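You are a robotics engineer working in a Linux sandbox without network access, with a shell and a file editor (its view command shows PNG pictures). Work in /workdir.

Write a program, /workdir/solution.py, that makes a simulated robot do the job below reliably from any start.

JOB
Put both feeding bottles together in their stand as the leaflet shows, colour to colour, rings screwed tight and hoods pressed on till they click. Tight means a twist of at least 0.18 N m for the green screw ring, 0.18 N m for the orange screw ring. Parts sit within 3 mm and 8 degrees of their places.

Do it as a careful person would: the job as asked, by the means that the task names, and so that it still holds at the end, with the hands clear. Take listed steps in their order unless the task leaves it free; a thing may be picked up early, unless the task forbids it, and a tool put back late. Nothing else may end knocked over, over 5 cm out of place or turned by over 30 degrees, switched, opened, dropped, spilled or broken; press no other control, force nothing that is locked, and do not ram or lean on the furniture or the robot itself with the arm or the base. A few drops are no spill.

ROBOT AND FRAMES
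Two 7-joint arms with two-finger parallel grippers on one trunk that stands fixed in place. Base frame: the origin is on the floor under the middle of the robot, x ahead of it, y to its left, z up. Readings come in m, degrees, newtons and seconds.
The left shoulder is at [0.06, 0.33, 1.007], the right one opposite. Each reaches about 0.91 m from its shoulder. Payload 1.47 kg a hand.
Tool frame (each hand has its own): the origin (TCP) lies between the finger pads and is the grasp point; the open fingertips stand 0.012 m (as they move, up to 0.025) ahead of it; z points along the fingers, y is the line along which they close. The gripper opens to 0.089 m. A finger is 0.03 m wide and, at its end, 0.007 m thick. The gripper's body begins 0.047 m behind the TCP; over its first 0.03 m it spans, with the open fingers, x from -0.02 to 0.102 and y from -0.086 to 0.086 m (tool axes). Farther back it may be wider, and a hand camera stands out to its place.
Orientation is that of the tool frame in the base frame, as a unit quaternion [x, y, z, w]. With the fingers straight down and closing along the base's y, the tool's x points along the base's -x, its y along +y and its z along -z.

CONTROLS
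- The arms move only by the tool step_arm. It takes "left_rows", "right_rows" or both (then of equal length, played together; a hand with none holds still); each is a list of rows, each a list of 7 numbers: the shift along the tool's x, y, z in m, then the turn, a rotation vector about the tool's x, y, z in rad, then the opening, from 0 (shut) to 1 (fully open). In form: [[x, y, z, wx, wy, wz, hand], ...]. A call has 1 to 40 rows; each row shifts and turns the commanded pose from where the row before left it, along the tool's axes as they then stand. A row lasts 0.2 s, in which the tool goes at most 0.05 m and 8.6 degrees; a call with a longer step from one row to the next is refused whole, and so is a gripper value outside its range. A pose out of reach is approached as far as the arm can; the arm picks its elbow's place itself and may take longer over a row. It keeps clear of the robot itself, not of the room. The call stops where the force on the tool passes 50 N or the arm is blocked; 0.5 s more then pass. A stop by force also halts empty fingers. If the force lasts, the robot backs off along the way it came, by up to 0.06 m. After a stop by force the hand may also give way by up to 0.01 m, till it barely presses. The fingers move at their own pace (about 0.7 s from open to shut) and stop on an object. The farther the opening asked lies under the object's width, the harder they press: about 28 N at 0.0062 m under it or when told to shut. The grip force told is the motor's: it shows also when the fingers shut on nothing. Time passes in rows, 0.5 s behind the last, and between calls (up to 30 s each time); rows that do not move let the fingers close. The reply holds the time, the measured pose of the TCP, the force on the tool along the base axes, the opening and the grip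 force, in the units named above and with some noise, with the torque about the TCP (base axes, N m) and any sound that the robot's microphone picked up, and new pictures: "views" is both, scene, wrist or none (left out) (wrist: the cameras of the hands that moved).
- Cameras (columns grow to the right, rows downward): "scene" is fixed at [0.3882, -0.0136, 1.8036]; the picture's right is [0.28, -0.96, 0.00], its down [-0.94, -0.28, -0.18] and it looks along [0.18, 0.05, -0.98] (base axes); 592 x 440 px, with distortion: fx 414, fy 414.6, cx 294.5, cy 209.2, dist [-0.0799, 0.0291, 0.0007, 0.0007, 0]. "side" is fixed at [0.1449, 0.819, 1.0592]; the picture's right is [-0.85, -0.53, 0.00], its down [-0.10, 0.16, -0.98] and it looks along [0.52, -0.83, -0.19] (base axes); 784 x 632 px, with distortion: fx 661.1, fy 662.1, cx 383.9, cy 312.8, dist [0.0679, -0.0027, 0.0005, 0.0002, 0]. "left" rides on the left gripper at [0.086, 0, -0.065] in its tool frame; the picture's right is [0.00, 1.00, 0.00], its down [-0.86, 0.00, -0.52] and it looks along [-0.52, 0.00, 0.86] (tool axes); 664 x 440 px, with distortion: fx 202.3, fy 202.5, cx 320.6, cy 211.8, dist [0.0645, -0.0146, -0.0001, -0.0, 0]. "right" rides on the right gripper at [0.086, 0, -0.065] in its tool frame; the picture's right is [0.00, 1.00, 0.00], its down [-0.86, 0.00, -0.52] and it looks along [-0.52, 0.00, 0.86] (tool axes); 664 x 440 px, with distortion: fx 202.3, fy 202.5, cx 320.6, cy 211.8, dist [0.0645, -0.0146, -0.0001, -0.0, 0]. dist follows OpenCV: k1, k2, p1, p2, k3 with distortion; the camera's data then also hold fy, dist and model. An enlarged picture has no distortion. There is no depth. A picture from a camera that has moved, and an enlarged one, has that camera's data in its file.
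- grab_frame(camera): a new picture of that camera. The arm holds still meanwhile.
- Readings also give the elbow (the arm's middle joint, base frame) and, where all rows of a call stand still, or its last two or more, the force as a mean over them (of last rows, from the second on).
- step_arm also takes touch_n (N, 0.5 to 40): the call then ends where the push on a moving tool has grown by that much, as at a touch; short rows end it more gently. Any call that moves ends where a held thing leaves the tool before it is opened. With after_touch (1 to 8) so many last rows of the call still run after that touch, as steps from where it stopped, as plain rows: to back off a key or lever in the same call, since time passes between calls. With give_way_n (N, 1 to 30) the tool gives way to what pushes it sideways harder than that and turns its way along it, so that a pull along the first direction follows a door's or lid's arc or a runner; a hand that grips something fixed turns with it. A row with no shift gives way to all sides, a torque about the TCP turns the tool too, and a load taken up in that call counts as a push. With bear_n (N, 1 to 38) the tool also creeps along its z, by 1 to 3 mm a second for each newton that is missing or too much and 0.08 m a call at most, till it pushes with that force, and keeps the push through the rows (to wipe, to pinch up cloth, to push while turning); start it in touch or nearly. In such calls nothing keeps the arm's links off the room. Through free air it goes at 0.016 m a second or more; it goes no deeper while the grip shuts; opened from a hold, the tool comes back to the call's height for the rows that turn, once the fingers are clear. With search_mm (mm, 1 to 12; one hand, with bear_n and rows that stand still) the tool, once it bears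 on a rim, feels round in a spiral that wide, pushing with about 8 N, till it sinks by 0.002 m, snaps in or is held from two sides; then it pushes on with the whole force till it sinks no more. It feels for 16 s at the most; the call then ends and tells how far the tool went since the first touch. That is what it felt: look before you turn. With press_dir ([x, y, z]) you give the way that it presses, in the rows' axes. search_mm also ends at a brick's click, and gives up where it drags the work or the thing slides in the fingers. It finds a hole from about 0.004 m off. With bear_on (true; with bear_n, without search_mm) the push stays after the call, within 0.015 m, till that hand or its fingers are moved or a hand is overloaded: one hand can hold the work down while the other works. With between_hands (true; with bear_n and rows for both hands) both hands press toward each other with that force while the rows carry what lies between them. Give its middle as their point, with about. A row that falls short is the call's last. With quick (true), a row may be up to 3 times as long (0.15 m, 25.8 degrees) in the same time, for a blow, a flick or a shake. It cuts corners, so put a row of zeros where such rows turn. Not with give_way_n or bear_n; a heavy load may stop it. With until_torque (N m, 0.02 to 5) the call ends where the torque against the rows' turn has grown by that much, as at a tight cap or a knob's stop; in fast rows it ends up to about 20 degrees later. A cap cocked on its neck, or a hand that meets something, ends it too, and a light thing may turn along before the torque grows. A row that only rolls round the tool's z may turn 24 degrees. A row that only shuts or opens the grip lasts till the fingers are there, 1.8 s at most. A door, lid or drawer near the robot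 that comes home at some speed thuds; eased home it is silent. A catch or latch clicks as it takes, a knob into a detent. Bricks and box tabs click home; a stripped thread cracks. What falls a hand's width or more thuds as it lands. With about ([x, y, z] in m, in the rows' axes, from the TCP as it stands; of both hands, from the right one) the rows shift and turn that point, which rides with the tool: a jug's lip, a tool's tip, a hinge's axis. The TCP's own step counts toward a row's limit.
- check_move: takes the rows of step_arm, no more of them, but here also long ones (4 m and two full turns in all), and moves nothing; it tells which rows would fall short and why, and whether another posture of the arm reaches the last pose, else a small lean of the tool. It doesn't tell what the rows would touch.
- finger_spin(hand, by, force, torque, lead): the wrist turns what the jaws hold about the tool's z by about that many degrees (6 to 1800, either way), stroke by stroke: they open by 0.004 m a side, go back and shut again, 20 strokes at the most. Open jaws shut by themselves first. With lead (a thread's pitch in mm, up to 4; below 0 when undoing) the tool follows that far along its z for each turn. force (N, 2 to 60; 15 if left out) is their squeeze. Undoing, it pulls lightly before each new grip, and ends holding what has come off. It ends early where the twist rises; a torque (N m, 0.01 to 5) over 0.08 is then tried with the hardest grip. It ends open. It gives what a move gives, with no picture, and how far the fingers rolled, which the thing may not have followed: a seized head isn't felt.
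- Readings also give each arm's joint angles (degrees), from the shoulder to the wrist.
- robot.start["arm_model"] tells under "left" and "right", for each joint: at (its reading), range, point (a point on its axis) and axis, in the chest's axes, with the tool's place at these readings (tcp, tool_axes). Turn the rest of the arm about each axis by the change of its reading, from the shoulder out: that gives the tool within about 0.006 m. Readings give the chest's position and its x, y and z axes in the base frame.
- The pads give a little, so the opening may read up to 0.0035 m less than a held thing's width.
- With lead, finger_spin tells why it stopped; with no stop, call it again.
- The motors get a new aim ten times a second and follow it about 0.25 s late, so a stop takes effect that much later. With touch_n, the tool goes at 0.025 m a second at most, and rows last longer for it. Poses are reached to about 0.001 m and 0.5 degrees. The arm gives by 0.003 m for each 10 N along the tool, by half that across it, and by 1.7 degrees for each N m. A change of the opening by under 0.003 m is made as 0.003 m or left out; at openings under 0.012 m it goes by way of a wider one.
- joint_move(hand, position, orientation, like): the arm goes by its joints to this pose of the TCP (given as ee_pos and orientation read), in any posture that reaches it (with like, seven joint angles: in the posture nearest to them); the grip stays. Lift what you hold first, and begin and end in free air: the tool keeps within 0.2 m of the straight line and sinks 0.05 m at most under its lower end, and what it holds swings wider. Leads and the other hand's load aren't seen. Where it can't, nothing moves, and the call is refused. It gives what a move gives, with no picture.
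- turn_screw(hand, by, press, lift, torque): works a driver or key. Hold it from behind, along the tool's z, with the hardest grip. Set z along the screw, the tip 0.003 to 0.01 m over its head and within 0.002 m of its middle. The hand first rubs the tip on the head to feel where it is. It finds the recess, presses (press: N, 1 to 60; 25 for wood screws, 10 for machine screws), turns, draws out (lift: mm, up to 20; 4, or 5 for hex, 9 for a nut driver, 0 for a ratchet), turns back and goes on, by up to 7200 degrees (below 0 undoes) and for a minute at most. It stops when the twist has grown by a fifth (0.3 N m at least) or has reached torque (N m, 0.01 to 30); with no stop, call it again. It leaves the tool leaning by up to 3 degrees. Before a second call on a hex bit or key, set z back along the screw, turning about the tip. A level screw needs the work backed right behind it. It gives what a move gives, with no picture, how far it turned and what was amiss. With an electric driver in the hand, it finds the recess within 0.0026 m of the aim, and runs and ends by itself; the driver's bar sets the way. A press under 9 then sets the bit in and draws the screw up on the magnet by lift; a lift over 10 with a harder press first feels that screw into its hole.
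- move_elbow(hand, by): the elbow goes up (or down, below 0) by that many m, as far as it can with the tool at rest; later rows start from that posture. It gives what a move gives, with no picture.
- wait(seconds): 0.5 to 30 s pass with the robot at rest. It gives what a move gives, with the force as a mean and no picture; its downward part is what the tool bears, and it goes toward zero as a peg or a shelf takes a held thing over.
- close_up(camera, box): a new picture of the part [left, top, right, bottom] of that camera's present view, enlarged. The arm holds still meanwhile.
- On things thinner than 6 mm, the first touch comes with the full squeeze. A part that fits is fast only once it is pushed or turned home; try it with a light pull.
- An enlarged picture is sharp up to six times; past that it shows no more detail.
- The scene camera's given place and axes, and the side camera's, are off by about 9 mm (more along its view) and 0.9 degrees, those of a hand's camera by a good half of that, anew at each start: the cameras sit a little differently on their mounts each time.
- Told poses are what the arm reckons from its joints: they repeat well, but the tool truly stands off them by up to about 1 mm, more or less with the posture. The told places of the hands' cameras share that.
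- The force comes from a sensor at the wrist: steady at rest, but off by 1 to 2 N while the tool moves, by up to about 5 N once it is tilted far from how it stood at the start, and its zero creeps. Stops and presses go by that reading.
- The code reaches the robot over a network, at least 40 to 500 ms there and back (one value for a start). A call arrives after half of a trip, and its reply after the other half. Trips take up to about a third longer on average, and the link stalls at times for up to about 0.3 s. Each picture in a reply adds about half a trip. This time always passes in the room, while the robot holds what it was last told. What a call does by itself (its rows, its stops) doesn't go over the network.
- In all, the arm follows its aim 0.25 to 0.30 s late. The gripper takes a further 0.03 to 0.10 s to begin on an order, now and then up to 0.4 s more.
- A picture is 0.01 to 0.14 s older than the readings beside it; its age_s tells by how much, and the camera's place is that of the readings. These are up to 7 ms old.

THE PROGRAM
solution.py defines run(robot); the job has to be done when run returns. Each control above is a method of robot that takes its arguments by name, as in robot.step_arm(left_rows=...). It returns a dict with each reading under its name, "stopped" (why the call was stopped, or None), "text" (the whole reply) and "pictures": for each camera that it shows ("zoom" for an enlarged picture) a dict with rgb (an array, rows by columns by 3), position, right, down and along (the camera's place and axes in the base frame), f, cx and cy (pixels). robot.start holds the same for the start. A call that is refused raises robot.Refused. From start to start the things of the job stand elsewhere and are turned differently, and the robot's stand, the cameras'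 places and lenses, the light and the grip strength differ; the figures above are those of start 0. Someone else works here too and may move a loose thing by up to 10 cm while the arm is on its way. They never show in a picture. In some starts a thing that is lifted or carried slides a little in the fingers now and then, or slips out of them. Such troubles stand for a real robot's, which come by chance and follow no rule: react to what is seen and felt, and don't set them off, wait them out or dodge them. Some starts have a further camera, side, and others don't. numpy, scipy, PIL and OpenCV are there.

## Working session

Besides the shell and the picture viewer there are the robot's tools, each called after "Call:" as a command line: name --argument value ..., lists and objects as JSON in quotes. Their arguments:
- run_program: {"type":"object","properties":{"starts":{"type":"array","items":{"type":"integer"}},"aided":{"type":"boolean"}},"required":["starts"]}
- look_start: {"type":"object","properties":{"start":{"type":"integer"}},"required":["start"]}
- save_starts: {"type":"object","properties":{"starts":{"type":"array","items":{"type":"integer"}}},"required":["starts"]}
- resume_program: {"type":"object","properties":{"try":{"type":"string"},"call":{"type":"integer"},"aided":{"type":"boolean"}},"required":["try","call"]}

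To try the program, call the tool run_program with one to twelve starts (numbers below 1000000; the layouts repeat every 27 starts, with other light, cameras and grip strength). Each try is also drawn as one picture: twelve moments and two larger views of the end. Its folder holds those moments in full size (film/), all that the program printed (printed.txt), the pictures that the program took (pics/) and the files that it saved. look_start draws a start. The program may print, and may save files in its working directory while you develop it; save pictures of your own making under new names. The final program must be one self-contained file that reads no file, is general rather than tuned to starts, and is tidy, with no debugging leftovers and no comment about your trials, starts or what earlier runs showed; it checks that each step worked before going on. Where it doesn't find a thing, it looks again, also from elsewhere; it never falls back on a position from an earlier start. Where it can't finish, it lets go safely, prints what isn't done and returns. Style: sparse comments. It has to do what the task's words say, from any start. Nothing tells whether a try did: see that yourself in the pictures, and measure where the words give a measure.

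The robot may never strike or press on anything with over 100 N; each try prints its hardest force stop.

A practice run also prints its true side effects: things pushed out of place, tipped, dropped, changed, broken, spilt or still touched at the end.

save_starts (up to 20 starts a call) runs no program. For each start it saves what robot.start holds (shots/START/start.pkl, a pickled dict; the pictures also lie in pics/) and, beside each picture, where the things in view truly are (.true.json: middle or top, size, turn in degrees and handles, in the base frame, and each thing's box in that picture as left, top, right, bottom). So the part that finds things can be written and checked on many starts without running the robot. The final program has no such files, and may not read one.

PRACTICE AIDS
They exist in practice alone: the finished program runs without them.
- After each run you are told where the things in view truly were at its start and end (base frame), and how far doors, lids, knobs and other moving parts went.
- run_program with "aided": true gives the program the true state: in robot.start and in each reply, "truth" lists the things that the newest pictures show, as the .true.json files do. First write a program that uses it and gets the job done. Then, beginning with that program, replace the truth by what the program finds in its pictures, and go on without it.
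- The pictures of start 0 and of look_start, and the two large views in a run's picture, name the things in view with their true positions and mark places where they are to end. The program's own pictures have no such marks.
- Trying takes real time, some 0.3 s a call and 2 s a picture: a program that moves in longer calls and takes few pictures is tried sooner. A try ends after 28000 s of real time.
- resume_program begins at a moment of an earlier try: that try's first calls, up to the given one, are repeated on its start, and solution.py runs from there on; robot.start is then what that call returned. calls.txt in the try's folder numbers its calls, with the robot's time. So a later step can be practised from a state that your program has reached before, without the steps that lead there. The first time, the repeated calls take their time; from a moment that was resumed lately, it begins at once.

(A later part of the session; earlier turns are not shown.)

```bash
cd /workdir; cat src/40_survey.py src/50_scene.py src/60_rig.py
```

```text
# ---------------------------------------------------------------- surveying the table

CELL, TALLEST = 0.005, 0.27
GRID = np.stack(np.meshgrid(np.arange(0.2, 1.15, CELL), np.arange(-0.8, 0.7, CELL), [TABLE], indexing="ij"), -1)[:, :, 0]


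def resting_ways(shape):
    """The attitudes in which a shape stays on the table, its base first, each posed with its middle over the origin."""
    if not isinstance(shape, Lathe):
        return [pose((0, 0, TABLE))]
    rim = np.vstack([shape.starts, shape.starts * (-1, 1)])
    ways = []
    for *normal, depth in ConvexHull(rim).equations:
        feet = rim[np.abs(rim @ normal + depth) < 1e-6]
        lean = np.degrees(np.arctan2(normal[0], -normal[1]))
        side = (feet - (0, shape.balance)) @ (-normal[1], normal[0])
        if normal[0] > -1e-6 and side.min() < -2 * MM and side.max() > 2 * MM and np.ptp(side) > 0.3 * shape.height:
            axes = turn(Y, abs(lean))
            ways.append(pose((-axes[0, 2] * shape.balance, 0, TABLE - depth), axes))
    return sorted(ways, key=lambda T: -T[2, 2])


def best_views(views, point, count):
    framed = [view for view in views if view.frames(point + lattice(*[(-0.02, 0.02)] * 3, 0)[:, :3]).all()]
    return sorted(framed, key=lambda view: np.linalg.norm(view.eye - point))[:count]


def blobs(views, thing, count):
    """Places on the table over which the thing's main paint gathers in all views."""
    points = GRID + UP * (thing.foot[2] + thing.axis[2] * thing.shape.balance - TABLE)
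    paint = "white" if thing.kind == "bottle" else thing.colour
    framed = [view.frames(points) for view in views]
    total = sum(seen * sample(view.paints[paint], view.project(points)) for view, seen in zip(views, framed))
    cover, size = (total / np.maximum(sum(framed), 1.3)) ** 2, min(thing.shape.radius, 0.045) / CELL
    score = ndimage.uniform_filter(cover, int(2 * size)) - 1.3 * ndimage.uniform_filter(cover, int(3.5 * size))
    score = ndimage.gaussian_filter(score, 1)
    peaks = (score == ndimage.maximum_filter(score, 9)) & (score > 0.01)
    return GRID[peaks][np.argsort(-score[peaks])[:count]] - UP * TABLE


def settle(thing, views, others, span):
    """Search round the thing's place on the table, coarsely first; the score and the thing so moved."""
    turning = thing.kind == "rack" or abs(thing.axis[2]) < 0.99
    for turns in (range(0, 360, 20), (-10, -5, 0, 5, 10), (-2, 0, 2)):
        pivot = thing.foot + thing.axis * thing.shape.balance
        score, thing = search(thing, views, others, pivot, turns if turning else [0], span)
        span /= 3.5
        if score < 0.25:
            break
    return score, thing


def refine(thing, views, others, spread=3):
    """Fit a thing that rests on the table; one that lies may also turn and rock."""
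    lying = abs(thing.axis[2]) < 0.99
    return fit_thing(thing, views, others, (spread, spread, 2, 5, 5, 5) if lying else (spread, spread, 0, 0, 0, 0))


def sightings(thing, views, known, guesses):
    """The places near the guessed poses where the thing may rest, each with a rating."""
    found = []
    for trial in map(thing.at, guesses):
        near = best_views(views, trial.middle, 4)
        if near and not any(overlap(trial, other) for other in known):
            (score, trial), support = settle(trial, near, known, 0.018), 1
            if score > 0.25 and thing.kind != "rack":
                trial, support = refine(trial, near, known)
            found.append((score * support * (score > 0.25), trial))
    return found


def seat_pose(part, stack):
    return shifted(stack.pose, SEATS[part.kind] * UP)


def seated(part, stack, within):
    miss = part.middle - part.at(seat_pose(part, stack)).middle
    return max(np.hypot(*miss[:2]), abs(miss[2])) < within and angle(part.axis, UP) < 6


def next_kind(stack):
    return [*SEATS, None][len(stack.shape.layers) - 1] if stack.kind == "stack" else None


def perch(part, stack, views, known):
    """How the part may sit on the stack, seated or askew, with a rating."""
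    seat = part.at(seat_pose(part, stack))
    near, steps = best_views(views, seat.middle, 4), np.arange(-4, 5) * 3 * MM
    shifts, score, trial = lattice(steps, steps, np.arange(6) * 4 * MM, 0)[:, :3], 0, seat
    for tilt, heading in [(0, 0), *itertools.product((12, 25, 40), range(0, 360, 45))] if near else ():
        tilted = about(seat.middle, turn(turn(UP, heading) @ X, tilt)) @ seat.pose
        scores = match(part.at(tilted), near, known, shifts) - tilt / 500
        if scores.max() > score:
            score, trial = scores.max(), part.at(shifted(tilted, shifts[scores.argmax()]))
    trial, support = fit_thing(trial, near, known, (3, 3, 3, 6, 6, 0))
    return score * support * (support > 0.5), trial


def overlap(thing, other):
    perched = other.kind == "stack" and thing.cloud[:, 2].min() > TABLE + 0.007
    return not perched and np.linalg.norm((thing.middle - other.middle)[:2]) < 0.022


def locate(wanted, views, known, upright=False):
    """Give the wanted things the best-rated places that nothing else has taken."""
    known, rated = list(known), []
    for thing in {str(thing): thing for thing in wanted}.values():
        ways = resting_ways(thing.shape)[:1 if upright else None]
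        guesses = [shifted(way, place) for way in ways for place in blobs(views, thing.at(way), 10)]
        rated += sightings(thing, views, known, guesses)
    for thing in wanted:
        if thing.last is not None:
            steps = np.arange(-3, 4) * 0.03 if thing.kind == "stack" else [0]
            rated += sightings(thing, views, known, shifted(thing.last, lattice(steps, steps, [0], 0)[:, :3]))
            rated += [perch(thing, stack, views, known) for stack in known if next_kind(stack) == thing.kind]
    for rating, trial in sorted(rated, key=lambda sighting: -sighting[0]):
        thing = next((thing for thing in wanted if thing.pose is None and str(thing) == str(trial)), None)
        if thing and rating > (0.7 if thing.kind == "rack" else 0.15) and not any(overlap(trial, other) for other in known):
            thing.pose = trial.pose
            known.append(thing)


def unexplained(view, things):
    """Two maps of the picture: bare wood, and what is neither wood, nor the robot, nor one of the things."""
    taken = np.zeros(view.size[::-1], np.uint8)
    for thing in things:
        outline = cv2.convexHull(np.clip(view.project(thing.cloud), -5e3, 5e3).astype(np.int32))
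        cv2.fillConvexPoly(taken, outline, 1)
    for *centre, radius in np.vstack([view.robot, TRUNK]):
        depth = (centre - view.eye) @ view.axes[:, 2]
        if depth > radius:
            cv2.circle(taken, view.project(np.array(centre)).astype(int).tolist(), int(1.4 * view.f * radius / depth), 1, -1)
    taken = cv2.dilate(taken, np.ones((11, 11), np.uint8)) > 0
    patches, _ = ndimage.label(ndimage.binary_opening(view.paints["wood"] > 0.4, iterations=2) | taken)
    wood = (patches > 0) & (np.bincount(patches.ravel())[patches] > 8000)
    return np.stack([wood & ~taken, ~wood & ~taken], -1).astype(np.float32)


def clutter_heights(views, things):
    """How high everything else on the table may stand over each cell of the grid."""
    maps = [unexplained(view, things) for view in views]

    def filled(cells, level, witnesses):
        points, cells = GRID[cells] + UP * level, cells.copy()
        wood, strange = sum(view.frames(points)[:, None] * sample(found, view.project(points))
                            for view, found in zip(views, maps)).T
        cells[cells] = (wood < 0.5) & (strange > witnesses - 0.5)
        return ndimage.binary_opening(cells, np.ones((3, 3)))

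    standing = filled(GRID[..., 0] > 0.3, 0, 2)
    groups, _ = ndimage.label(standing)
    wide = [k for k, box in enumerate(ndimage.find_objects(groups), 1) if (box[1].stop - box[1].start) * CELL > 0.28]
    # The wide ones are leaflets, which lean back from their front edge.
    leaflets = np.maximum.accumulate(np.isin(groups, wide), 0)
    heights = np.minimum(1.75 * CELL * np.cumsum(leaflets, 0), TALLEST)
    standing &= ~leaflets
    for level in np.arange(0.01, TALLEST, 0.01):
        heights[standing] = np.maximum(heights[standing], level)
        overhang = filled(ndimage.binary_dilation(standing, np.ones((3, 3))), level, 2) if level < 0.07 else False
        standing = filled(standing, level, 0) | overhang
    return heights


class Scene:
    """What is known of the table."""

    def __init__(self):
        self.rack, self.plate = Thing("rack", "white"), Thing("plate", "white")
        self.stacks = [Thing("stack", colour, shape=Pile(Thing("socket", colour, pose()))) for colour in COLOURS]
        self.loose = [Thing(kind, PAINTS.get(kind, colour)) for kind in SEATS for colour in COLOURS]
        self.area = []
        self.set_clutter(np.interp(GRID[..., 0], (0.6, 0.75), (0.19, TALLEST)))

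    def missing(self):
        return [thing for thing in self.loose + self.stacks if thing.pose is None]

    def things(self, *but):
        every = [self.rack, self.plate, *self.loose, *self.stacks]
        return [thing for thing in every if thing.pose is not None and thing not in but]

    def set_clutter(self, heights):
        free = np.arange(0, TALLEST + 0.13, 0.01) >= heights[..., None] + np.where(heights > 0, 0.005, 0)[..., None]
        self.field = ndimage.distance_transform_edt(free, sampling=(CELL, CELL, 0.01)) - CELL / 2

    def update(self, views):
        """Check what is known against the pictures, find what is missing, and map the rest."""
        self.plate.pose = None
        for thing in self.things():
            rated = sightings(thing, views, self.things(thing), [thing.pose])
            if rated and rated[0][0] > (0.7 if thing is self.rack else 0.35):
                thing.pose = rated[0][1].pose
            else:
                thing.lose()
        if self.rack.pose is None:
            locate([self.rack], views, self.things())
        locate([thing for thing in self.missing() if thing.last is None], views, self.things(), upright=True)
        locate([stack for stack in self.stacks if stack.pose is None], views, self.things())
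        locate(self.missing(), views, self.things())
        if all(stack.pose is not None for stack in self.stacks):
            one, other = (stack.foot for stack in self.stacks)
            self.plate.pose = pose((one + other) / 2, turn(UP, np.degrees(np.arctan2(*(other - one)[1::-1]))))
            self.area += [thing.middle[:2] for thing in self.things()]
        self.set_clutter(clutter_heights(views, self.things()))

    @contextlib.contextmanager
    def supposing(self, gone, added=()):
        """For a while, take it that these loose parts are gone and parts of these kinds sit on the stacks."""
        loose, shapes = self.loose, [stack.shape for stack in self.stacks]
        self.loose = [part for part in loose if part not in gone]
        for stack, kind in itertools.product(self.stacks, added):
            heap(stack, kind)
        try:
            yield
        finally:
            self.loose = loose
            for stack, shape in zip(self.stacks, shapes):
                stack.shape = shape

    def room(self, spheres, but=(), enough=0.03):
        """The least gap between each set of spheres and all that stands on the table."""
        centres, radii = spheres[..., :3], spheres[..., 3]
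        cells = np.moveaxis((centres - GRID[0, 0]) / (CELL, CELL, 0.01), -1, 0)
        clutter = ndimage.map_coordinates(self.field, cells, order=1, mode="nearest")
        return (np.minimum(clutter, gap_to(self.things(*but), centres, radii + enough)) - radii).min(-1)


def heap(stack, kind, sunk=0):
    """Put a part of this kind on top of the stack's model, in place of one that may be there."""
    part = Thing(kind, PAINTS.get(kind, stack.colour), pose((SEATS[kind] - sunk) * UP))
    stack.shape = Pile(*(layer for layer in stack.shape.layers if layer.kind != kind), part)


def headroom(spheres):
    return (spheres[..., 2] - spheres[..., 3]).min(-1) - TABLE


# ---------------------------------------------------------------- moving the robot

class Hand:
    def __init__(self, start, name):
        self.name, self.side = name, 1 if name == "left" else -1
        self.arm, self.lens = Arm(start, name), start["pictures"][name]
        self.camera, self.wood = MOUNT, (0, 0)
        self.held = self.grip = self.grasp = self.haven = None
        self.read(start)
        self.aim, self.order = self.pose, FULL_OPENING
        self.parking = self.posture((0.36, 0.45, 1.08), 0)

    def read(self, reply):
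        position, quaternion, joints, self.force, self.torque, self.opening = (
            np.array(reply[f"{self.name}_{key}"])
            for key in ("ee_pos", "orientation", "joint angles", "wrist_force", "ft_torque", "opening"))
        self.pose, self.joints = pose(position, Rotation.from_quat(quaternion).as_matrix()), np.radians(joints)
        if self.held:
            self.held.pose = self.pose @ self.grip

    def posture(self, position, tilt):
        """Joint angles for a place on the hand's own side, with the camera outward."""
        return self.arm.postures(pose(np.multiply(position, (1, self.side, 1)), tool_axes(180, -tilt))[None])[0][0]

    def grips(self, grasp):
        """Whether the fingers have stopped on something of the grasp's width."""
        return max(grasp.width - 0.007, grasp.order + 0.5 * MM) < self.opening < grasp.width + 0.003

    def load(self, radius):
        return with_radii(apply(self.grip, self.held.shape.cloud), radius) if self.held else np.zeros((0, 4))

    def spheres(self):
        """The gripper and its load, in the tool frame."""
        return np.vstack([hand_spheres(self.opening), self.load(2 * MM)])

    def body(self, q):
        return np.vstack([carried(self.arm.forward(q), self.spheres()), self.arm.spheres(q)])


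class Rig:
    def __init__(self, robot, scene):
        self.robot, self.scene, self.sounds = robot, scene, []
        self.hands = [Hand(robot.start, name) for name in HANDS]
        self.setbacks, self.random = 0, np.random.default_rng(0)

    def chance(self, shape):
        return self.random.normal(0, 3 * self.setbacks, shape)

    def other(self, hand):
        return self.hands[hand is self.hands[0]]

    def call(self, control, **arguments):
        try:
            reply = getattr(self.robot, control)(**arguments)
        except self.robot.Refused as refusal:
            raise Trouble(f"{control} was refused: {refusal}") from None
        for hand in self.hands:
            if f"{hand.name}_ee_pos" in reply:
                hand.read(reply)
        self.sounds.append(str(reply.get("heard")))
        return reply

    def play(self, hand, path, **options):
        """Lead the tool through the poses, one a row; tells why it stopped early, if it did."""
        rows, aim = [], hand.aim
        for goal in path:
            # The robot takes four decimals, so each row makes up for the rounding of the last.
            step = inverse(aim) @ goal
            row = np.round([*step[:3, 3], *Rotation.from_matrix(step[:3, :3]).as_rotvec()], 4)
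            aim = aim @ pose(row[:3], Rotation.from_rotvec(row[3:]).as_matrix())
            rows.append([*row.tolist(), min(hand.order / FULL_OPENING, 1)])
        for first in range(0, len(rows), 40):
            stopped = self.call("step_arm", **{f"{hand.name}_rows": rows[first:first + 40]}, **options)["stopped"]
            if stopped:
                hand.aim = hand.pose
                if "left the tool" in stopped:
                    raise Trouble(stopped)
                return stopped
        hand.aim = aim
        return None

    def slide(self, hand, goal, step=0.03, **options):
        """Move the tool straight through free air."""
        stopped = self.play(hand, line(hand.aim, goal, step), **options)
        if stopped or np.linalg.norm((hand.pose - goal)[:3, 3]) > 5 * MM:
            hand.aim = hand.pose
            raise Trouble(stopped or f"the {hand.name} hand fell short")
        hand.aim = between(goal, hand.pose, 3)[0]

    def lower(self, hand, goal, slowly):
        """Go down toward the goal, the last stretch slowly; tells whether the tool met something."""
        above = shifted(goal, UP * min(slowly, (hand.aim - goal)[2, 3]))
        return bool(self.play(hand, np.concatenate([line(hand.aim, above, 4 * MM), line(above, goal, MM)]), touch_n=3.5))

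    def jaws(self, hand, width):
        hand.order = width
        self.play(hand, [hand.aim] * 2)

    def clearance(self, hand, q):
        """How clear the arm, its gripper and its load are of everything else at these joint angles."""
        tool, links = carried(hand.arm.forward(q), hand.spheres()), hand.arm.spheres(q)[..., 3:, :]
        every, other = np.concatenate([tool, links], -2), self.other(hand)
        return np.min([self.scene.room(every, [hand.held]), 2 * headroom(every),
                       apart(every, np.vstack([other.body(other.joints), TRUNK])) - 0.01], 0)

    def route(self, hand, goal):
        """Joint angles to pass through on a clear way to the goal."""
        ends = np.array([hand.joints, goal])
        tools, snug = hand.arm.forward(ends), self.clearance(hand, ends)

        @functools.cache
        def clear(a, b):
            q = np.linspace(nodes[a], nodes[b], 3 + int(np.abs(nodes[b] - nodes[a]).sum() / 0.05))
            way = np.linalg.norm(hand.arm.forward(q)[:, None, :3, 3] - tools[:, :3, 3], axis=-1)
            return np.all(self.clearance(hand, q) > np.minimum(0.025, (snug - MM + 0.15 * (way - 0.01)).min(1)))

        nodes, detours = [*ends, hand.parking, hand.posture((0.45, 0.2, 1.15), 0)], []
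        for q, tool in zip(ends, tools):
            inward = unit((hand.arm.shoulder - tool[:3, 3]) * (1, 1, 0))
            offsets = lattice((0, 0.04, 0.12), [0], (0.04, 0.1, 0.2), 0)[:, :3] @ np.array([inward, Y, UP])
            raised, reached = hand.arm.solve(shifted(tool, offsets), q, 10, posture=False)
            detours.append([()] + [(len(nodes) + k,) for k in range(reached.sum())])
            nodes += list(raised[reached])
        ways = [(0, *leave, *via, *arrive, 1) for leave, arrive in itertools.product(*detours) for via in ((), (2,), (3,))]
        for way in sorted(ways, key=lambda way: 0.3 * len(way) + np.abs(np.diff([nodes[k] for k in way], axis=0)).sum()):
            if all(clear(a, b) for a, b in zip(way, way[1:])):
                return [q for a, b in zip(way, way[1:]) for q in np.linspace(
                    nodes[a], nodes[b], 2 + int(np.abs(nodes[b] - nodes[a])[:6].max() / 1.3))[1:]]
        raise Trouble(f"the {hand.name} hand has no clear way")

    def travel(self, hand, goal):
        for q in self.route(hand, goal):
            self.swing(hand, q)
        self.call("wait", seconds=0.5)

    def swing(self, hand, q, splits=2):
        """Go straight through joint space; where the robot will not, in two halves."""
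        T = hand.arm.forward(q)
        try:
            stopped = self.call("joint_move", hand=hand.name, position=T[:3, 3].tolist(), like=np.degrees(q).tolist(),
                                orientation=Rotation.from_matrix(T[:3, :3]).as_quat().tolist())["stopped"]
        except Trouble:
            if not splits:
                raise
            for goal in ((hand.joints + q) / 2, q):
                self.swing(hand, goal, splits - 1)
            return
        hand.aim = hand.pose if stopped else T
        if stopped:
            raise Trouble(stopped)

    def park(self, hand):
        if np.linalg.norm((hand.arm.forward(hand.parking) - hand.pose)[:3, 3]) > 0.02:
            self.travel(hand, hand.parking)

    def blinds(self, hand, tool):
        """The spheres of the robot that may hide things from the hand's camera."""
        other = self.other(hand)
        return np.vstack([carried(tool, hand_spheres(hand.opening)[:-4]), carried(other.pose, hand_spheres(other.opening))])

    def sight(self, hand, tool):
        return Sight(hand.lens, tool @ hand.camera, self.blinds(hand, tool))

    def picture(self, hand, box):
        return self.call("close_up", camera=hand.name, box=[int(side) for side in box])["pictures"]["zoom"]

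    def view(self, hand, box):
        picture = self.picture(hand, box)
        axes = Rotation.from_matrix(np.column_stack([picture[key] for key in ("right", "down", "along")]))
        hand.pose = pose(picture["position"], axes.as_matrix()) @ inverse(MOUNT)
        if hand.held:
            hand.held.pose = hand.pose @ hand.grip
        return View(picture, hand.pose @ hand.camera, hand.wood, self.blinds(hand, hand.pose))

    def look(self, hand, things, margin=0.012):
        """An enlarged picture of the things."""
        sight = self.sight(hand, hand.pose)
        points = np.vstack([thing.cloud for thing in things])
        uv = np.clip(sight.project(points[:, None] + margin * np.vstack([sight.axes.T[:2], -sight.axes.T[:2]])), 0, sight.size)
        low, high = uv.min((0, 1)), uv.max((0, 1))
        half = sight.size / 2 * max(1 / 6, *(high - low) / sight.size)
        middle = np.clip((low + high) / 2, half, sight.size - half)
        return self.view(hand, [*middle - half, *middle + half])

    def calibrate(self, hand):
        """Find how the camera truly sits on the gripper, and the colour of the table's wood."""
        for place in ((0.68, 0.14, 1.08), (0.62, 0.05, 1.08), (0.58, 0.2, 1.1)):
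            self.travel(hand, hand.posture(place, 45))
            pictures, widths = [], []
            for width in (0.3 * FULL_OPENING, FULL_OPENING):
                self.jaws(hand, width)
                pictures.append(self.picture(hand, [170, 225, 470, 424]))
                widths.append(hand.opening)
            table = pictures[-1]["rgb"][:300].astype(np.float32)
            hand.wood = np.median(chroma(table)[table.max(-1) > 70], 0)
            hand.camera, support = calibrate(pictures, widths)
            if support > 0.85:
                return
        raise Trouble(f"the {hand.name} camera does not show the fingers clearly")
```

```bash
cd /workdir; cat src/70_plan.py; cat dev/99_debug.py
```

```text
# ---------------------------------------------------------------- choosing grasps

PAD, PLAY, RISE, LIFT, STRADDLE = 0.0153, 0.01, 0.13, 0.08, 0.045
WRISTS = (0, -100, 100)
ROLLS = pose(axes=turn(UP, np.arange(0, -360, -15)))
# A grasp: the width that is gripped, the opening to ask for, the tool's poses on the part (roll, variant), their costs.
Grasp = collections.namedtuple("Grasp", "width order grips costs", defaults=[0])
Plan = collections.namedtuple("Plan", "cost hand grasp grip joints slant", defaults=[False])


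def grip_poses(width, floor, tilts, inset=1):
    """Tool poses on a part, tilted from its axis (camera up), with the pads' lowest corner at the floor's height."""
    tilts = np.asarray(tilts, float)
    axes, side = tool_axes(0, -tilts), np.sign(tilts)
    corner = np.column_stack([-side * PAD, 0 * side, np.full(len(side), fingertip(width))])
    inward = np.column_stack([side * np.interp(abs(tilts), (0, 30), (PAD, 0.006)), 0 * side,
                              -np.interp(abs(tilts), (45, 90), (0.004, 0.012))])
    offset = axes @ corner[..., None] + inset * (axes @ inward[..., None]) * np.array([[1], [1], [0]])
    return ROLLS[:, None] @ pose(floor * UP - offset[..., 0], axes)


def grasp_of(width, order, floors, tilts=range(-45, 91, 15), **options):
    grips = np.concatenate([grip_poses(width, floor, tilts, **options) for floor in floors], 1)
    return Grasp(width, order, grips, np.tile(0.2 * np.maximum(-np.array(tilts), 0), len(floors)))


def pinch_of(width, order, levels, depth):
    """Tool poses with the fingertips by this depth past the part's axis, at these levels."""
    variants = list(itertools.product(levels, range(-150, 151, 15), (-0.011, 0, 0.011)))
    grips = [pose(level * UP, tool_axes(0, tilt)) @ pose((side, 0, depth - fingertip(width))) for level, tilt, side in variants]
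    return Grasp(width, order, ROLLS[:, None] @ np.array(grips), np.array([400 * abs(side) for *_, side in variants]))


def by_knob(tilts):
    """Tilted by about 53 degrees, the camera sees a vent tube end-on, and cannot tell how it hangs."""
    grasp = grasp_of(0.02, 0.009, [0.0635], tilts)
    return grasp._replace(costs=grasp.costs + 25 * ramp(np.abs(tilts - 53), 30, 15))


GRASPS = {"bottle": grasp_of(0.054, 0.046, [0.056]),
          "vent tube": by_knob(np.arange(-90, 91, 10)),
          "teat": grasp_of(0.031, 0.0275, [0.0045]),
          "screw ring": grasp_of(0.0546, 0.046, [0.0025]),
          "hood": grasp_of(0.0548, 0.0485, [0.004])}
# Grasps that serve only to fetch a part out of a corner.
FETCHING = {"vent tube": [pinch_of(0.007, 0, (0.012, 0.022, 0.032), 0.004), pinch_of(0.041, 0.033, [0.0605], 0.006)]}
HOLDING = grasp_of(0.054, 0.044, (0.039, 0.047), (55, 65, 75, 85))
SCREWING = grasp_of(0.0546, 0.046, [SEATS["screw ring"] - 0.002], (-30, -20, -10, 0, 10, 20, 30, 45, 60))
PRESSING = grasp_of(0.013, 0.013, [SEATS["hood"] + SHAPES["hood"].height], range(0, 46, 15), inset=0)


def squeeze(room):
    return np.where(room < 1.5 * MM, np.inf, 40 * ramp(room, 12 * MM, 2 * MM) ** 2)


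def backed_off(tools, distances, slant=False):
    """Poses on the way to the tool poses. It leads straight down, but at its end so that the fingers straddle the part."""
    y, z = tools[..., :3, 1], tools[..., :3, 2]
    way, near = -z if slant else unit(UP - y[..., 2:] * y), np.minimum(distances, STRADDLE)
    return shifted(tools, np.multiply.outer(near, way - UP) + np.multiply.outer(distances, UP + 0 * way))


def posture_cost(rig, hand, q, but):
    arm, links = hand.arm, hand.arm.spheres(q)[..., 3:, :]
    room = np.min([rig.scene.room(links, but), headroom(links), apart(links, TRUNK)], 0)
    return (squeeze(room / 2) + 25 * ramp(arm.slack(q), 25, 0) ** 2 + 25 * ramp(np.degrees(q[..., 3]), 55, 25) ** 2
            + np.abs(q[..., [2, 4, 6]]) @ (2, 1, 1))


def rate(rig, hand, tools, width, rise, but, target=None, slant=False):
    """The cost of coming down into each tool pose, and the joint angles from which that way begins."""
    shape, tools, arm = tools.shape[:-2], tools.reshape(-1, 4, 4), hand.arm
    lean = angle(tools[:, :3, 2], -UP)
    usable = (lean < 100) & (np.abs(tools[:, 2, 1]) < 0.8) & (arm.stretch(tools) < 0.645)
    cost, joints = np.where(usable, 0.15 * lean, np.inf), np.zeros((len(tools), 7))
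    live = np.flatnonzero(np.isfinite(cost))
    if len(live):
        shut = carried(tools[live], hand_spheres(width))
        swept = carried(backed_off(tools[live], rise * np.linspace(0, 1, 9) ** 1.7, slant), hand_spheres(width + PLAY))
        room = np.minimum(rig.scene.room(swept, but, 12 * MM).min(0), rig.scene.room(shut, but, 12 * MM))
        cost[live] += squeeze(room) + squeeze(3 * np.minimum(headroom(shut), headroom(swept[0])))
        if target:
            grazed = (gap_to([target], swept[..., :3], swept[..., 3] + MM) - swept[..., 3]).min((0, 2)) < 0.5 * MM
            cost[live[grazed]] = np.inf
    live = np.flatnonzero(np.isfinite(cost))
    if len(live):
        way = backed_off(tools[live], rise * np.linspace(1, 0, 4), slant)
        tops, reached = arm.postures(way[0], WRISTS)
        path, good = arm.follow(tops, np.tile(way, (1, len(WRISTS), 1, 1)))
        strain = np.where(reached & good, posture_cost(rig, hand, path, but).max(0), np.inf).reshape(len(WRISTS), -1)
        cost[live] += strain.min(0)
        joints[live] = tops.reshape(len(WRISTS), -1, 7)[strain.argmin(0), np.arange(len(live))]
    return cost.reshape(shape), joints.reshape(*shape, 7)


def cheapest(rig, hand, grasp, grips, cost, joints):
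    """The plan of least cost; after a setback chance has a say, so that the next try differs."""
    choice = np.unravel_index(np.argmin(cost + rig.chance(cost.shape)), cost.shape)
    return Plan(cost[choice], hand, grasp, grips[choice], joints[choice])


def best(plans):
    return min(plans, key=lambda plan: plan.cost)


def plan_pick(rig, hand, part, grasp, stack=None, slant=False):
    """How to take the part; if a stack is given, so that the same hand can seat it there."""
    cost, joints = rate(rig, hand, part.pose @ grasp.grips, grasp.width, RISE, [part], part, slant)
    usable = np.isfinite(cost).any(0)
    if stack and usable.any():
        tools = seat_pose(part, stack) @ grasp.grips[:, usable]
        cost[:, usable] += rate(rig, hand, tools, grasp.width, LIFT, [part, stack])[0].min(0)
    return cheapest(rig, hand, grasp, grasp.grips, cost + grasp.costs + 5 * slant, joints)._replace(slant=slant)


def plan_transfer(rig, part, stack):
    return best(plan_pick(rig, hand, part, GRASPS[part.kind], stack) for hand in rig.hands)


def plan_fetch(rig, part):
    return best(plan_pick(rig, hand, part, grasp, slant=slant) for hand in rig.hands for slant in (False, True)
                for grasp in [GRASPS[part.kind], *FETCHING.get(part.kind, [])])


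def plan_lift(rig, hand):
    """Two shifts of the tool that bring the part just gripped out from among its neighbours."""
    firsts = np.vstack([STRADDLE * UP, *(turn(UP, range(0, 360, 30)) @ way for way in ((0.03, 0, 0.035), (0.05, 0, 0.018)))])
    lasts = np.column_stack([firsts[:, :2], np.full(len(firsts), 0.1)])
    tools = shifted(hand.aim, np.concatenate([np.linspace(0 * firsts, firsts, 8)[1:], np.linspace(firsts, lasts, 5)[1:]]))
    room = rig.scene.room(carried(tools, hand.spheres()), [hand.held], 8 * MM)
    reached = hand.arm.follow(np.tile(hand.joints, (len(firsts), 1)), tools[[3, 6, -1]])[1]
    choice = np.argmin(np.sum(np.maximum(5 * MM - room, 0), 0) + 0.1 * np.hypot(*firsts.T[:2]) + ~reached)
    return firsts[choice], lasts[choice]


def landing(hand, places):
    """The tool poses that set the held part down in these places, or just above them where the fingers stand out."""
    tools = places @ inverse(hand.grip)
    fall = np.clip(3 * MM - headroom(carried(tools, hand_spheres(hand.grasp.width))), 0, 6 * MM)
    return shifted(tools, fall[..., None] * UP)


def plan_put(rig, hand, stack):
    """A free place on the table for the part in the hand, from which it is easily brought to the stack."""
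    part, scene, options = hand.held, rig.scene, []
    spots = GRID[::4, ::4].reshape(-1, 3)
    bounds = ConvexHull(scene.area).equations
    spots = spots[(spots[:, :2] @ bounds[:, :2].T + bounds[:, 2]).max(1) < -0.01]
    room = np.minimum(scene.room(with_radii(spots[:, None] + 0.015 * UP, 0), [part], 0.09), 0.09)
    wish = np.linalg.norm(spots[:, :2] - (0.5, part.foot[1] / 3), axis=1) - 6 * room + rig.chance(len(spots)) / 100
    present = part.pose
    while len(options) < 9 and np.isfinite(wish).any():
        spot = spots[wish.argmin()]
        wish[np.linalg.norm(spots - spot, axis=1) < 0.07] = np.inf
        for way in resting_ways(part.shape):
            if way[2, 2] > -0.5:
                places = pose(spot - TABLE * UP) @ ROLLS[:, None] @ way @ (ROLLS if way[2, 2] < 0.99 else ROLLS[:1])
                cost, joints = rate(rig, hand, landing(hand, places), hand.grasp.width, RISE, [part])
                cost += squeeze(scene.room(with_radii(apply(places[:, :1], part.shape.cloud), 0.01), [part]))
                for roll in np.argsort(cost.min(1))[:12:4]:
                    plan = cheapest(rig, hand, hand.grasp, places[roll], cost[roll], joints[roll])
                    if np.isfinite(plan.cost):
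                        part.pose = plan.grip
                        options.append(plan._replace(cost=plan.cost + min(plan_transfer(rig, part, stack).cost, 200)))
                        part.pose = present
    if not options:
        raise Trouble(f"there is no place to put the {part} down")
    return best(options)


def plan_hold(rig, stack):
    """A side grasp on the bottle for one hand, and a stroke round the ring for the other that keeps clear of it."""
    holds, grips = HOLDING.grips, SCREWING.grips
    found = np.inf, None, None, 0
    for holder in rig.hands:
        screwer = rig.other(holder)
        hold_cost, hold_joints = rate(rig, holder, stack.pose @ holds, HOLDING.width, RISE + 0.02, [stack])
        tools = shifted(stack.pose @ grips, -THREAD * UP)
        cost, joints = rate(rig, screwer, tools, SCREWING.width, RISE, [stack])
        for steps in (6, 4, 2):
            strokes = np.array([np.roll(tools, -k, 0) for k in range(steps + 1)])
            stroke_cost = np.max([np.roll(cost, -k, 0) for k in range(steps + 1)], 0) + 8 * (6 - steps)
            live = np.isfinite(stroke_cost)
            if not live.any():
                continue
            way = np.concatenate([backed_off(strokes[0, live], RISE * np.array([2, 1]) / 3), strokes[:, live]])
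            path, good = screwer.arm.follow(joints[live], way)
            stroke_cost = np.where(good, stroke_cost[live] + posture_cost(rig, screwer, path, [stack]).max(0) / 2, np.inf)
            jaws, links = carried(way, hand_spheres(SCREWING.width + PLAY)), screwer.arm.spheres(path)
            for flat in np.argsort(hold_cost, None):
                hold = np.unravel_index(flat, hold_cost.shape)
                worth = np.flatnonzero(hold_cost[hold] + stroke_cost < found[0])
                if len(worth):
                    tool = stack.pose @ holds[hold]
                    q = holder.arm.solve(tool[None], hold_joints[hold], 10, posture=False)[0][0]
                    fingers, arm = carried(tool, hand_spheres(HOLDING.width)), holder.arm.spheres(q)
                    room = np.min([apart(jaws[:, worth], fingers), apart(jaws[:, worth], arm) / 3,
                                   apart(links[:, worth], np.vstack([fingers, arm])) / 4], (0, 1))
                    total = hold_cost[hold] + stroke_cost[worth] + squeeze(room) + rig.chance(room.shape)
                    if total.min() < found[0]:
                        k = worth[total.argmin()]
                        found = (total.min(), Plan(hold_cost[hold], holder, HOLDING, holds[hold], hold_joints[hold]),
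                                 Plan(stroke_cost[k], screwer, SCREWING, grips[live][k], joints[live][k]), 15 * steps)
    if found[1] is None:
        raise Trouble(f"the two hands find no room at the {stack}")
    return found[1:]


# ================= development hooks =================
import pickle, time, traceback
np.set_printoptions(precision=1, suppress=True, linewidth=220)
DBG = dict(n=0, truth={}, views=[], depth=0, t0=time.time(), last=None)
def _log(*a): print(f"{DBG['n']:3d}", ' ' * DBG['depth'] + ' '.join(str(x) for x in a))
def _true(thing):
    name = {'bottle': thing.colour + ' feeding bottle', 'teat': 'teat', 'vent tube': 'vent tube', 'stack': 'bottle stand', 'rack': 'drip rack', 'plate': 'bottle stand'}.get(thing.kind, str(thing))
    C = [t for t in DBG['last'] or [] if t['name'] == name]
    if not C or thing.pose is None: return ''
    def mid(t):
        c = np.array(t['centre'])
        return c + turn(UP, t['yaw'])[:, 0] * (-.046 if thing.colour == 'green' else .046) + UP * (thing.middle[2] - c[2]) if thing.kind == 'stack' else c
    t = min(C, key=lambda t: np.linalg.norm(mid(t) - thing.middle))
    return f"err {(thing.middle - mid(t)) / MM} tilt {angle(thing.axis, UP):.1f}/{t['tilt']}"
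_call = Rig.call
def call(self, control, **a):
    DBG['n'] += 1
    try: r = _call(self, control, **a)
    except Trouble as e:
        _log('REFUSED', control, str(e)[:300])
        if 'like' in a:
            h = self.hands[HANDS.index(a['hand'])]; P = h.arm.forward(np.linspace(h.joints, np.radians(a['like']), 21))[:, :3, 3]
            _log('   from', np.degrees(h.joints).round(), 'to', np.round(a['like']), 'dev %.0f sink %.0f' % (np.linalg.norm(P - np.linspace(P[0], P[-1], 21), axis=1).max() / MM, (min(P[0, 2], P[-1, 2]) - P[:, 2].min()) / MM))
        raise
    if r.get('truth'): DBG['last'] = r['truth']
    name = a.get('hand') or next((k[:-5] for k in a if k.endswith('_rows')), None)
    if name:
        h = self.hands[HANDS.index(name)]
        extra = [l[:110] for l in r['text'].split('\n') if l and not l.startswith(('left_', 'right_', 'chest', 'clock', 'left joints', 'right joints', 'stopped:'))]
        _log('.', control[:5], name[0], len(a.get(name + '_rows', [])) or '', np.round(h.pose[:3, 3] / MM, 1), 'F', h.force, 'Tz %.2f op %.1f' % (h.torque[2], h.opening / MM), r[name + '_grasp_force'],
             'dq %.0f' % np.abs(np.degrees(h.joints) - a['like']).max() if 'like' in a else '', extra or '')
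    return r
Rig.call = call
_play = Rig.play
def play(self, hand, path, **o):
    r = _play(self, hand, path, **o)
    if not r and len(path) > 2: _log('  miss', (hand.pose - path[-1])[:3, 3] / MM, '%.2f' % np.degrees(Rotation.from_matrix(hand.pose[:3, :3].T @ path[-1][:3, :3]).magnitude()))
    return r
Rig.play = play
_view, _picture = Rig.view, Rig.picture
def picture(self, hand, box):
    DBG['pic'] = _picture(self, hand, box); return DBG['pic']
def view(self, hand, box):
    v = _view(self, hand, box); p = DBG['pic']
    DBG['views'].append(dict(n=DBG['n'], hand=hand.name, pic={k: p[k] for k in p if k != 'rgb'}, jpg=cv2.imencode('.png', p['rgb'])[1], tool=hand.pose, camera=hand.camera, wood=hand.wood, robot=v.robot, opening=hand.opening,
                             things=[(t.kind, t.colour, t.pose.copy(), t is hand.held, [(l.kind, l.colour, l.pose) for l in getattr(t.shape, 'layers', [])]) for t in self.scene.things()], truth=DBG['last']))
    return v
Rig.view, Rig.picture = view, picture
_fit_thing = fit_thing
def fit_thing(thing, views, others, spread, **o):
    f, s = _fit_thing(thing, views, others, spread, **o)
    if len(views) == 1 and DBG.get('in') != 'survey': _log('fit', thing, 'sup %.2f' % s, 'n', len(visible_outline(f, views[0], others)[0]), 'mv', (f.middle - thing.middle) / MM, '%.1f' % angle(f.axis, thing.axis), _true(f))
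    return f, s
def _wrap(cls, name):
    f = getattr(cls, name)
    def g(self, *a, **k):
        def d(x):
            if isinstance(x, Plan): return '%s tilt %.0f cost %.0f w%.0f q%s' % (x.hand.name + ' slant' * x.slant, angle(x.grip[:3, 2], -UP) * np.sign(x.grip[2, 0] + 1e-9), x.cost, x.grasp.width / MM, np.degrees(x.joints).round().astype(int).tolist())
            return x.name if isinstance(x, Hand) else str(x) if isinstance(x, (Thing, str)) else ''
        _log('>', name, *map(d, a)); DBG['depth'] += 1; old = DBG.get('in'); DBG['in'] = name
        try:
            r = f(self, *a, **k)
            if name == 'survey':
                for t in self.scene.things(): _log(t, np.round(t.middle / MM), _true(t))
            return r
        except Trouble as e:
            if not getattr(e, 'told', 0): _log('!! TROUBLE', str(e)[:200]); e.told = 1; DBG.setdefault('troubles', []).append(f"{DBG['n']}:{str(e)[:70]}")
            raise
        finally: DBG['depth'] -= 1; DBG['in'] = old
    setattr(cls, name, g)
for _n in [n for n in 'survey pick put_down relocate seat add reach tighten press recover inspect flip clear_way make_room'.split() if hasattr(Job, n)]: _wrap(Job, _n)
_run = run
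def run(robot):
    try: _run(robot)
    except Exception: print(traceback.format_exc()[-1500:])
    pickle.dump(DBG['views'], open('views.pkl', 'wb'))
    print(' ' * 4000, '\nEND calls', DBG['n'], 'real %.0f cpu %.0f' % (time.time() - DBG['t0'], time.process_time()), DBG.get('troubles'))
```

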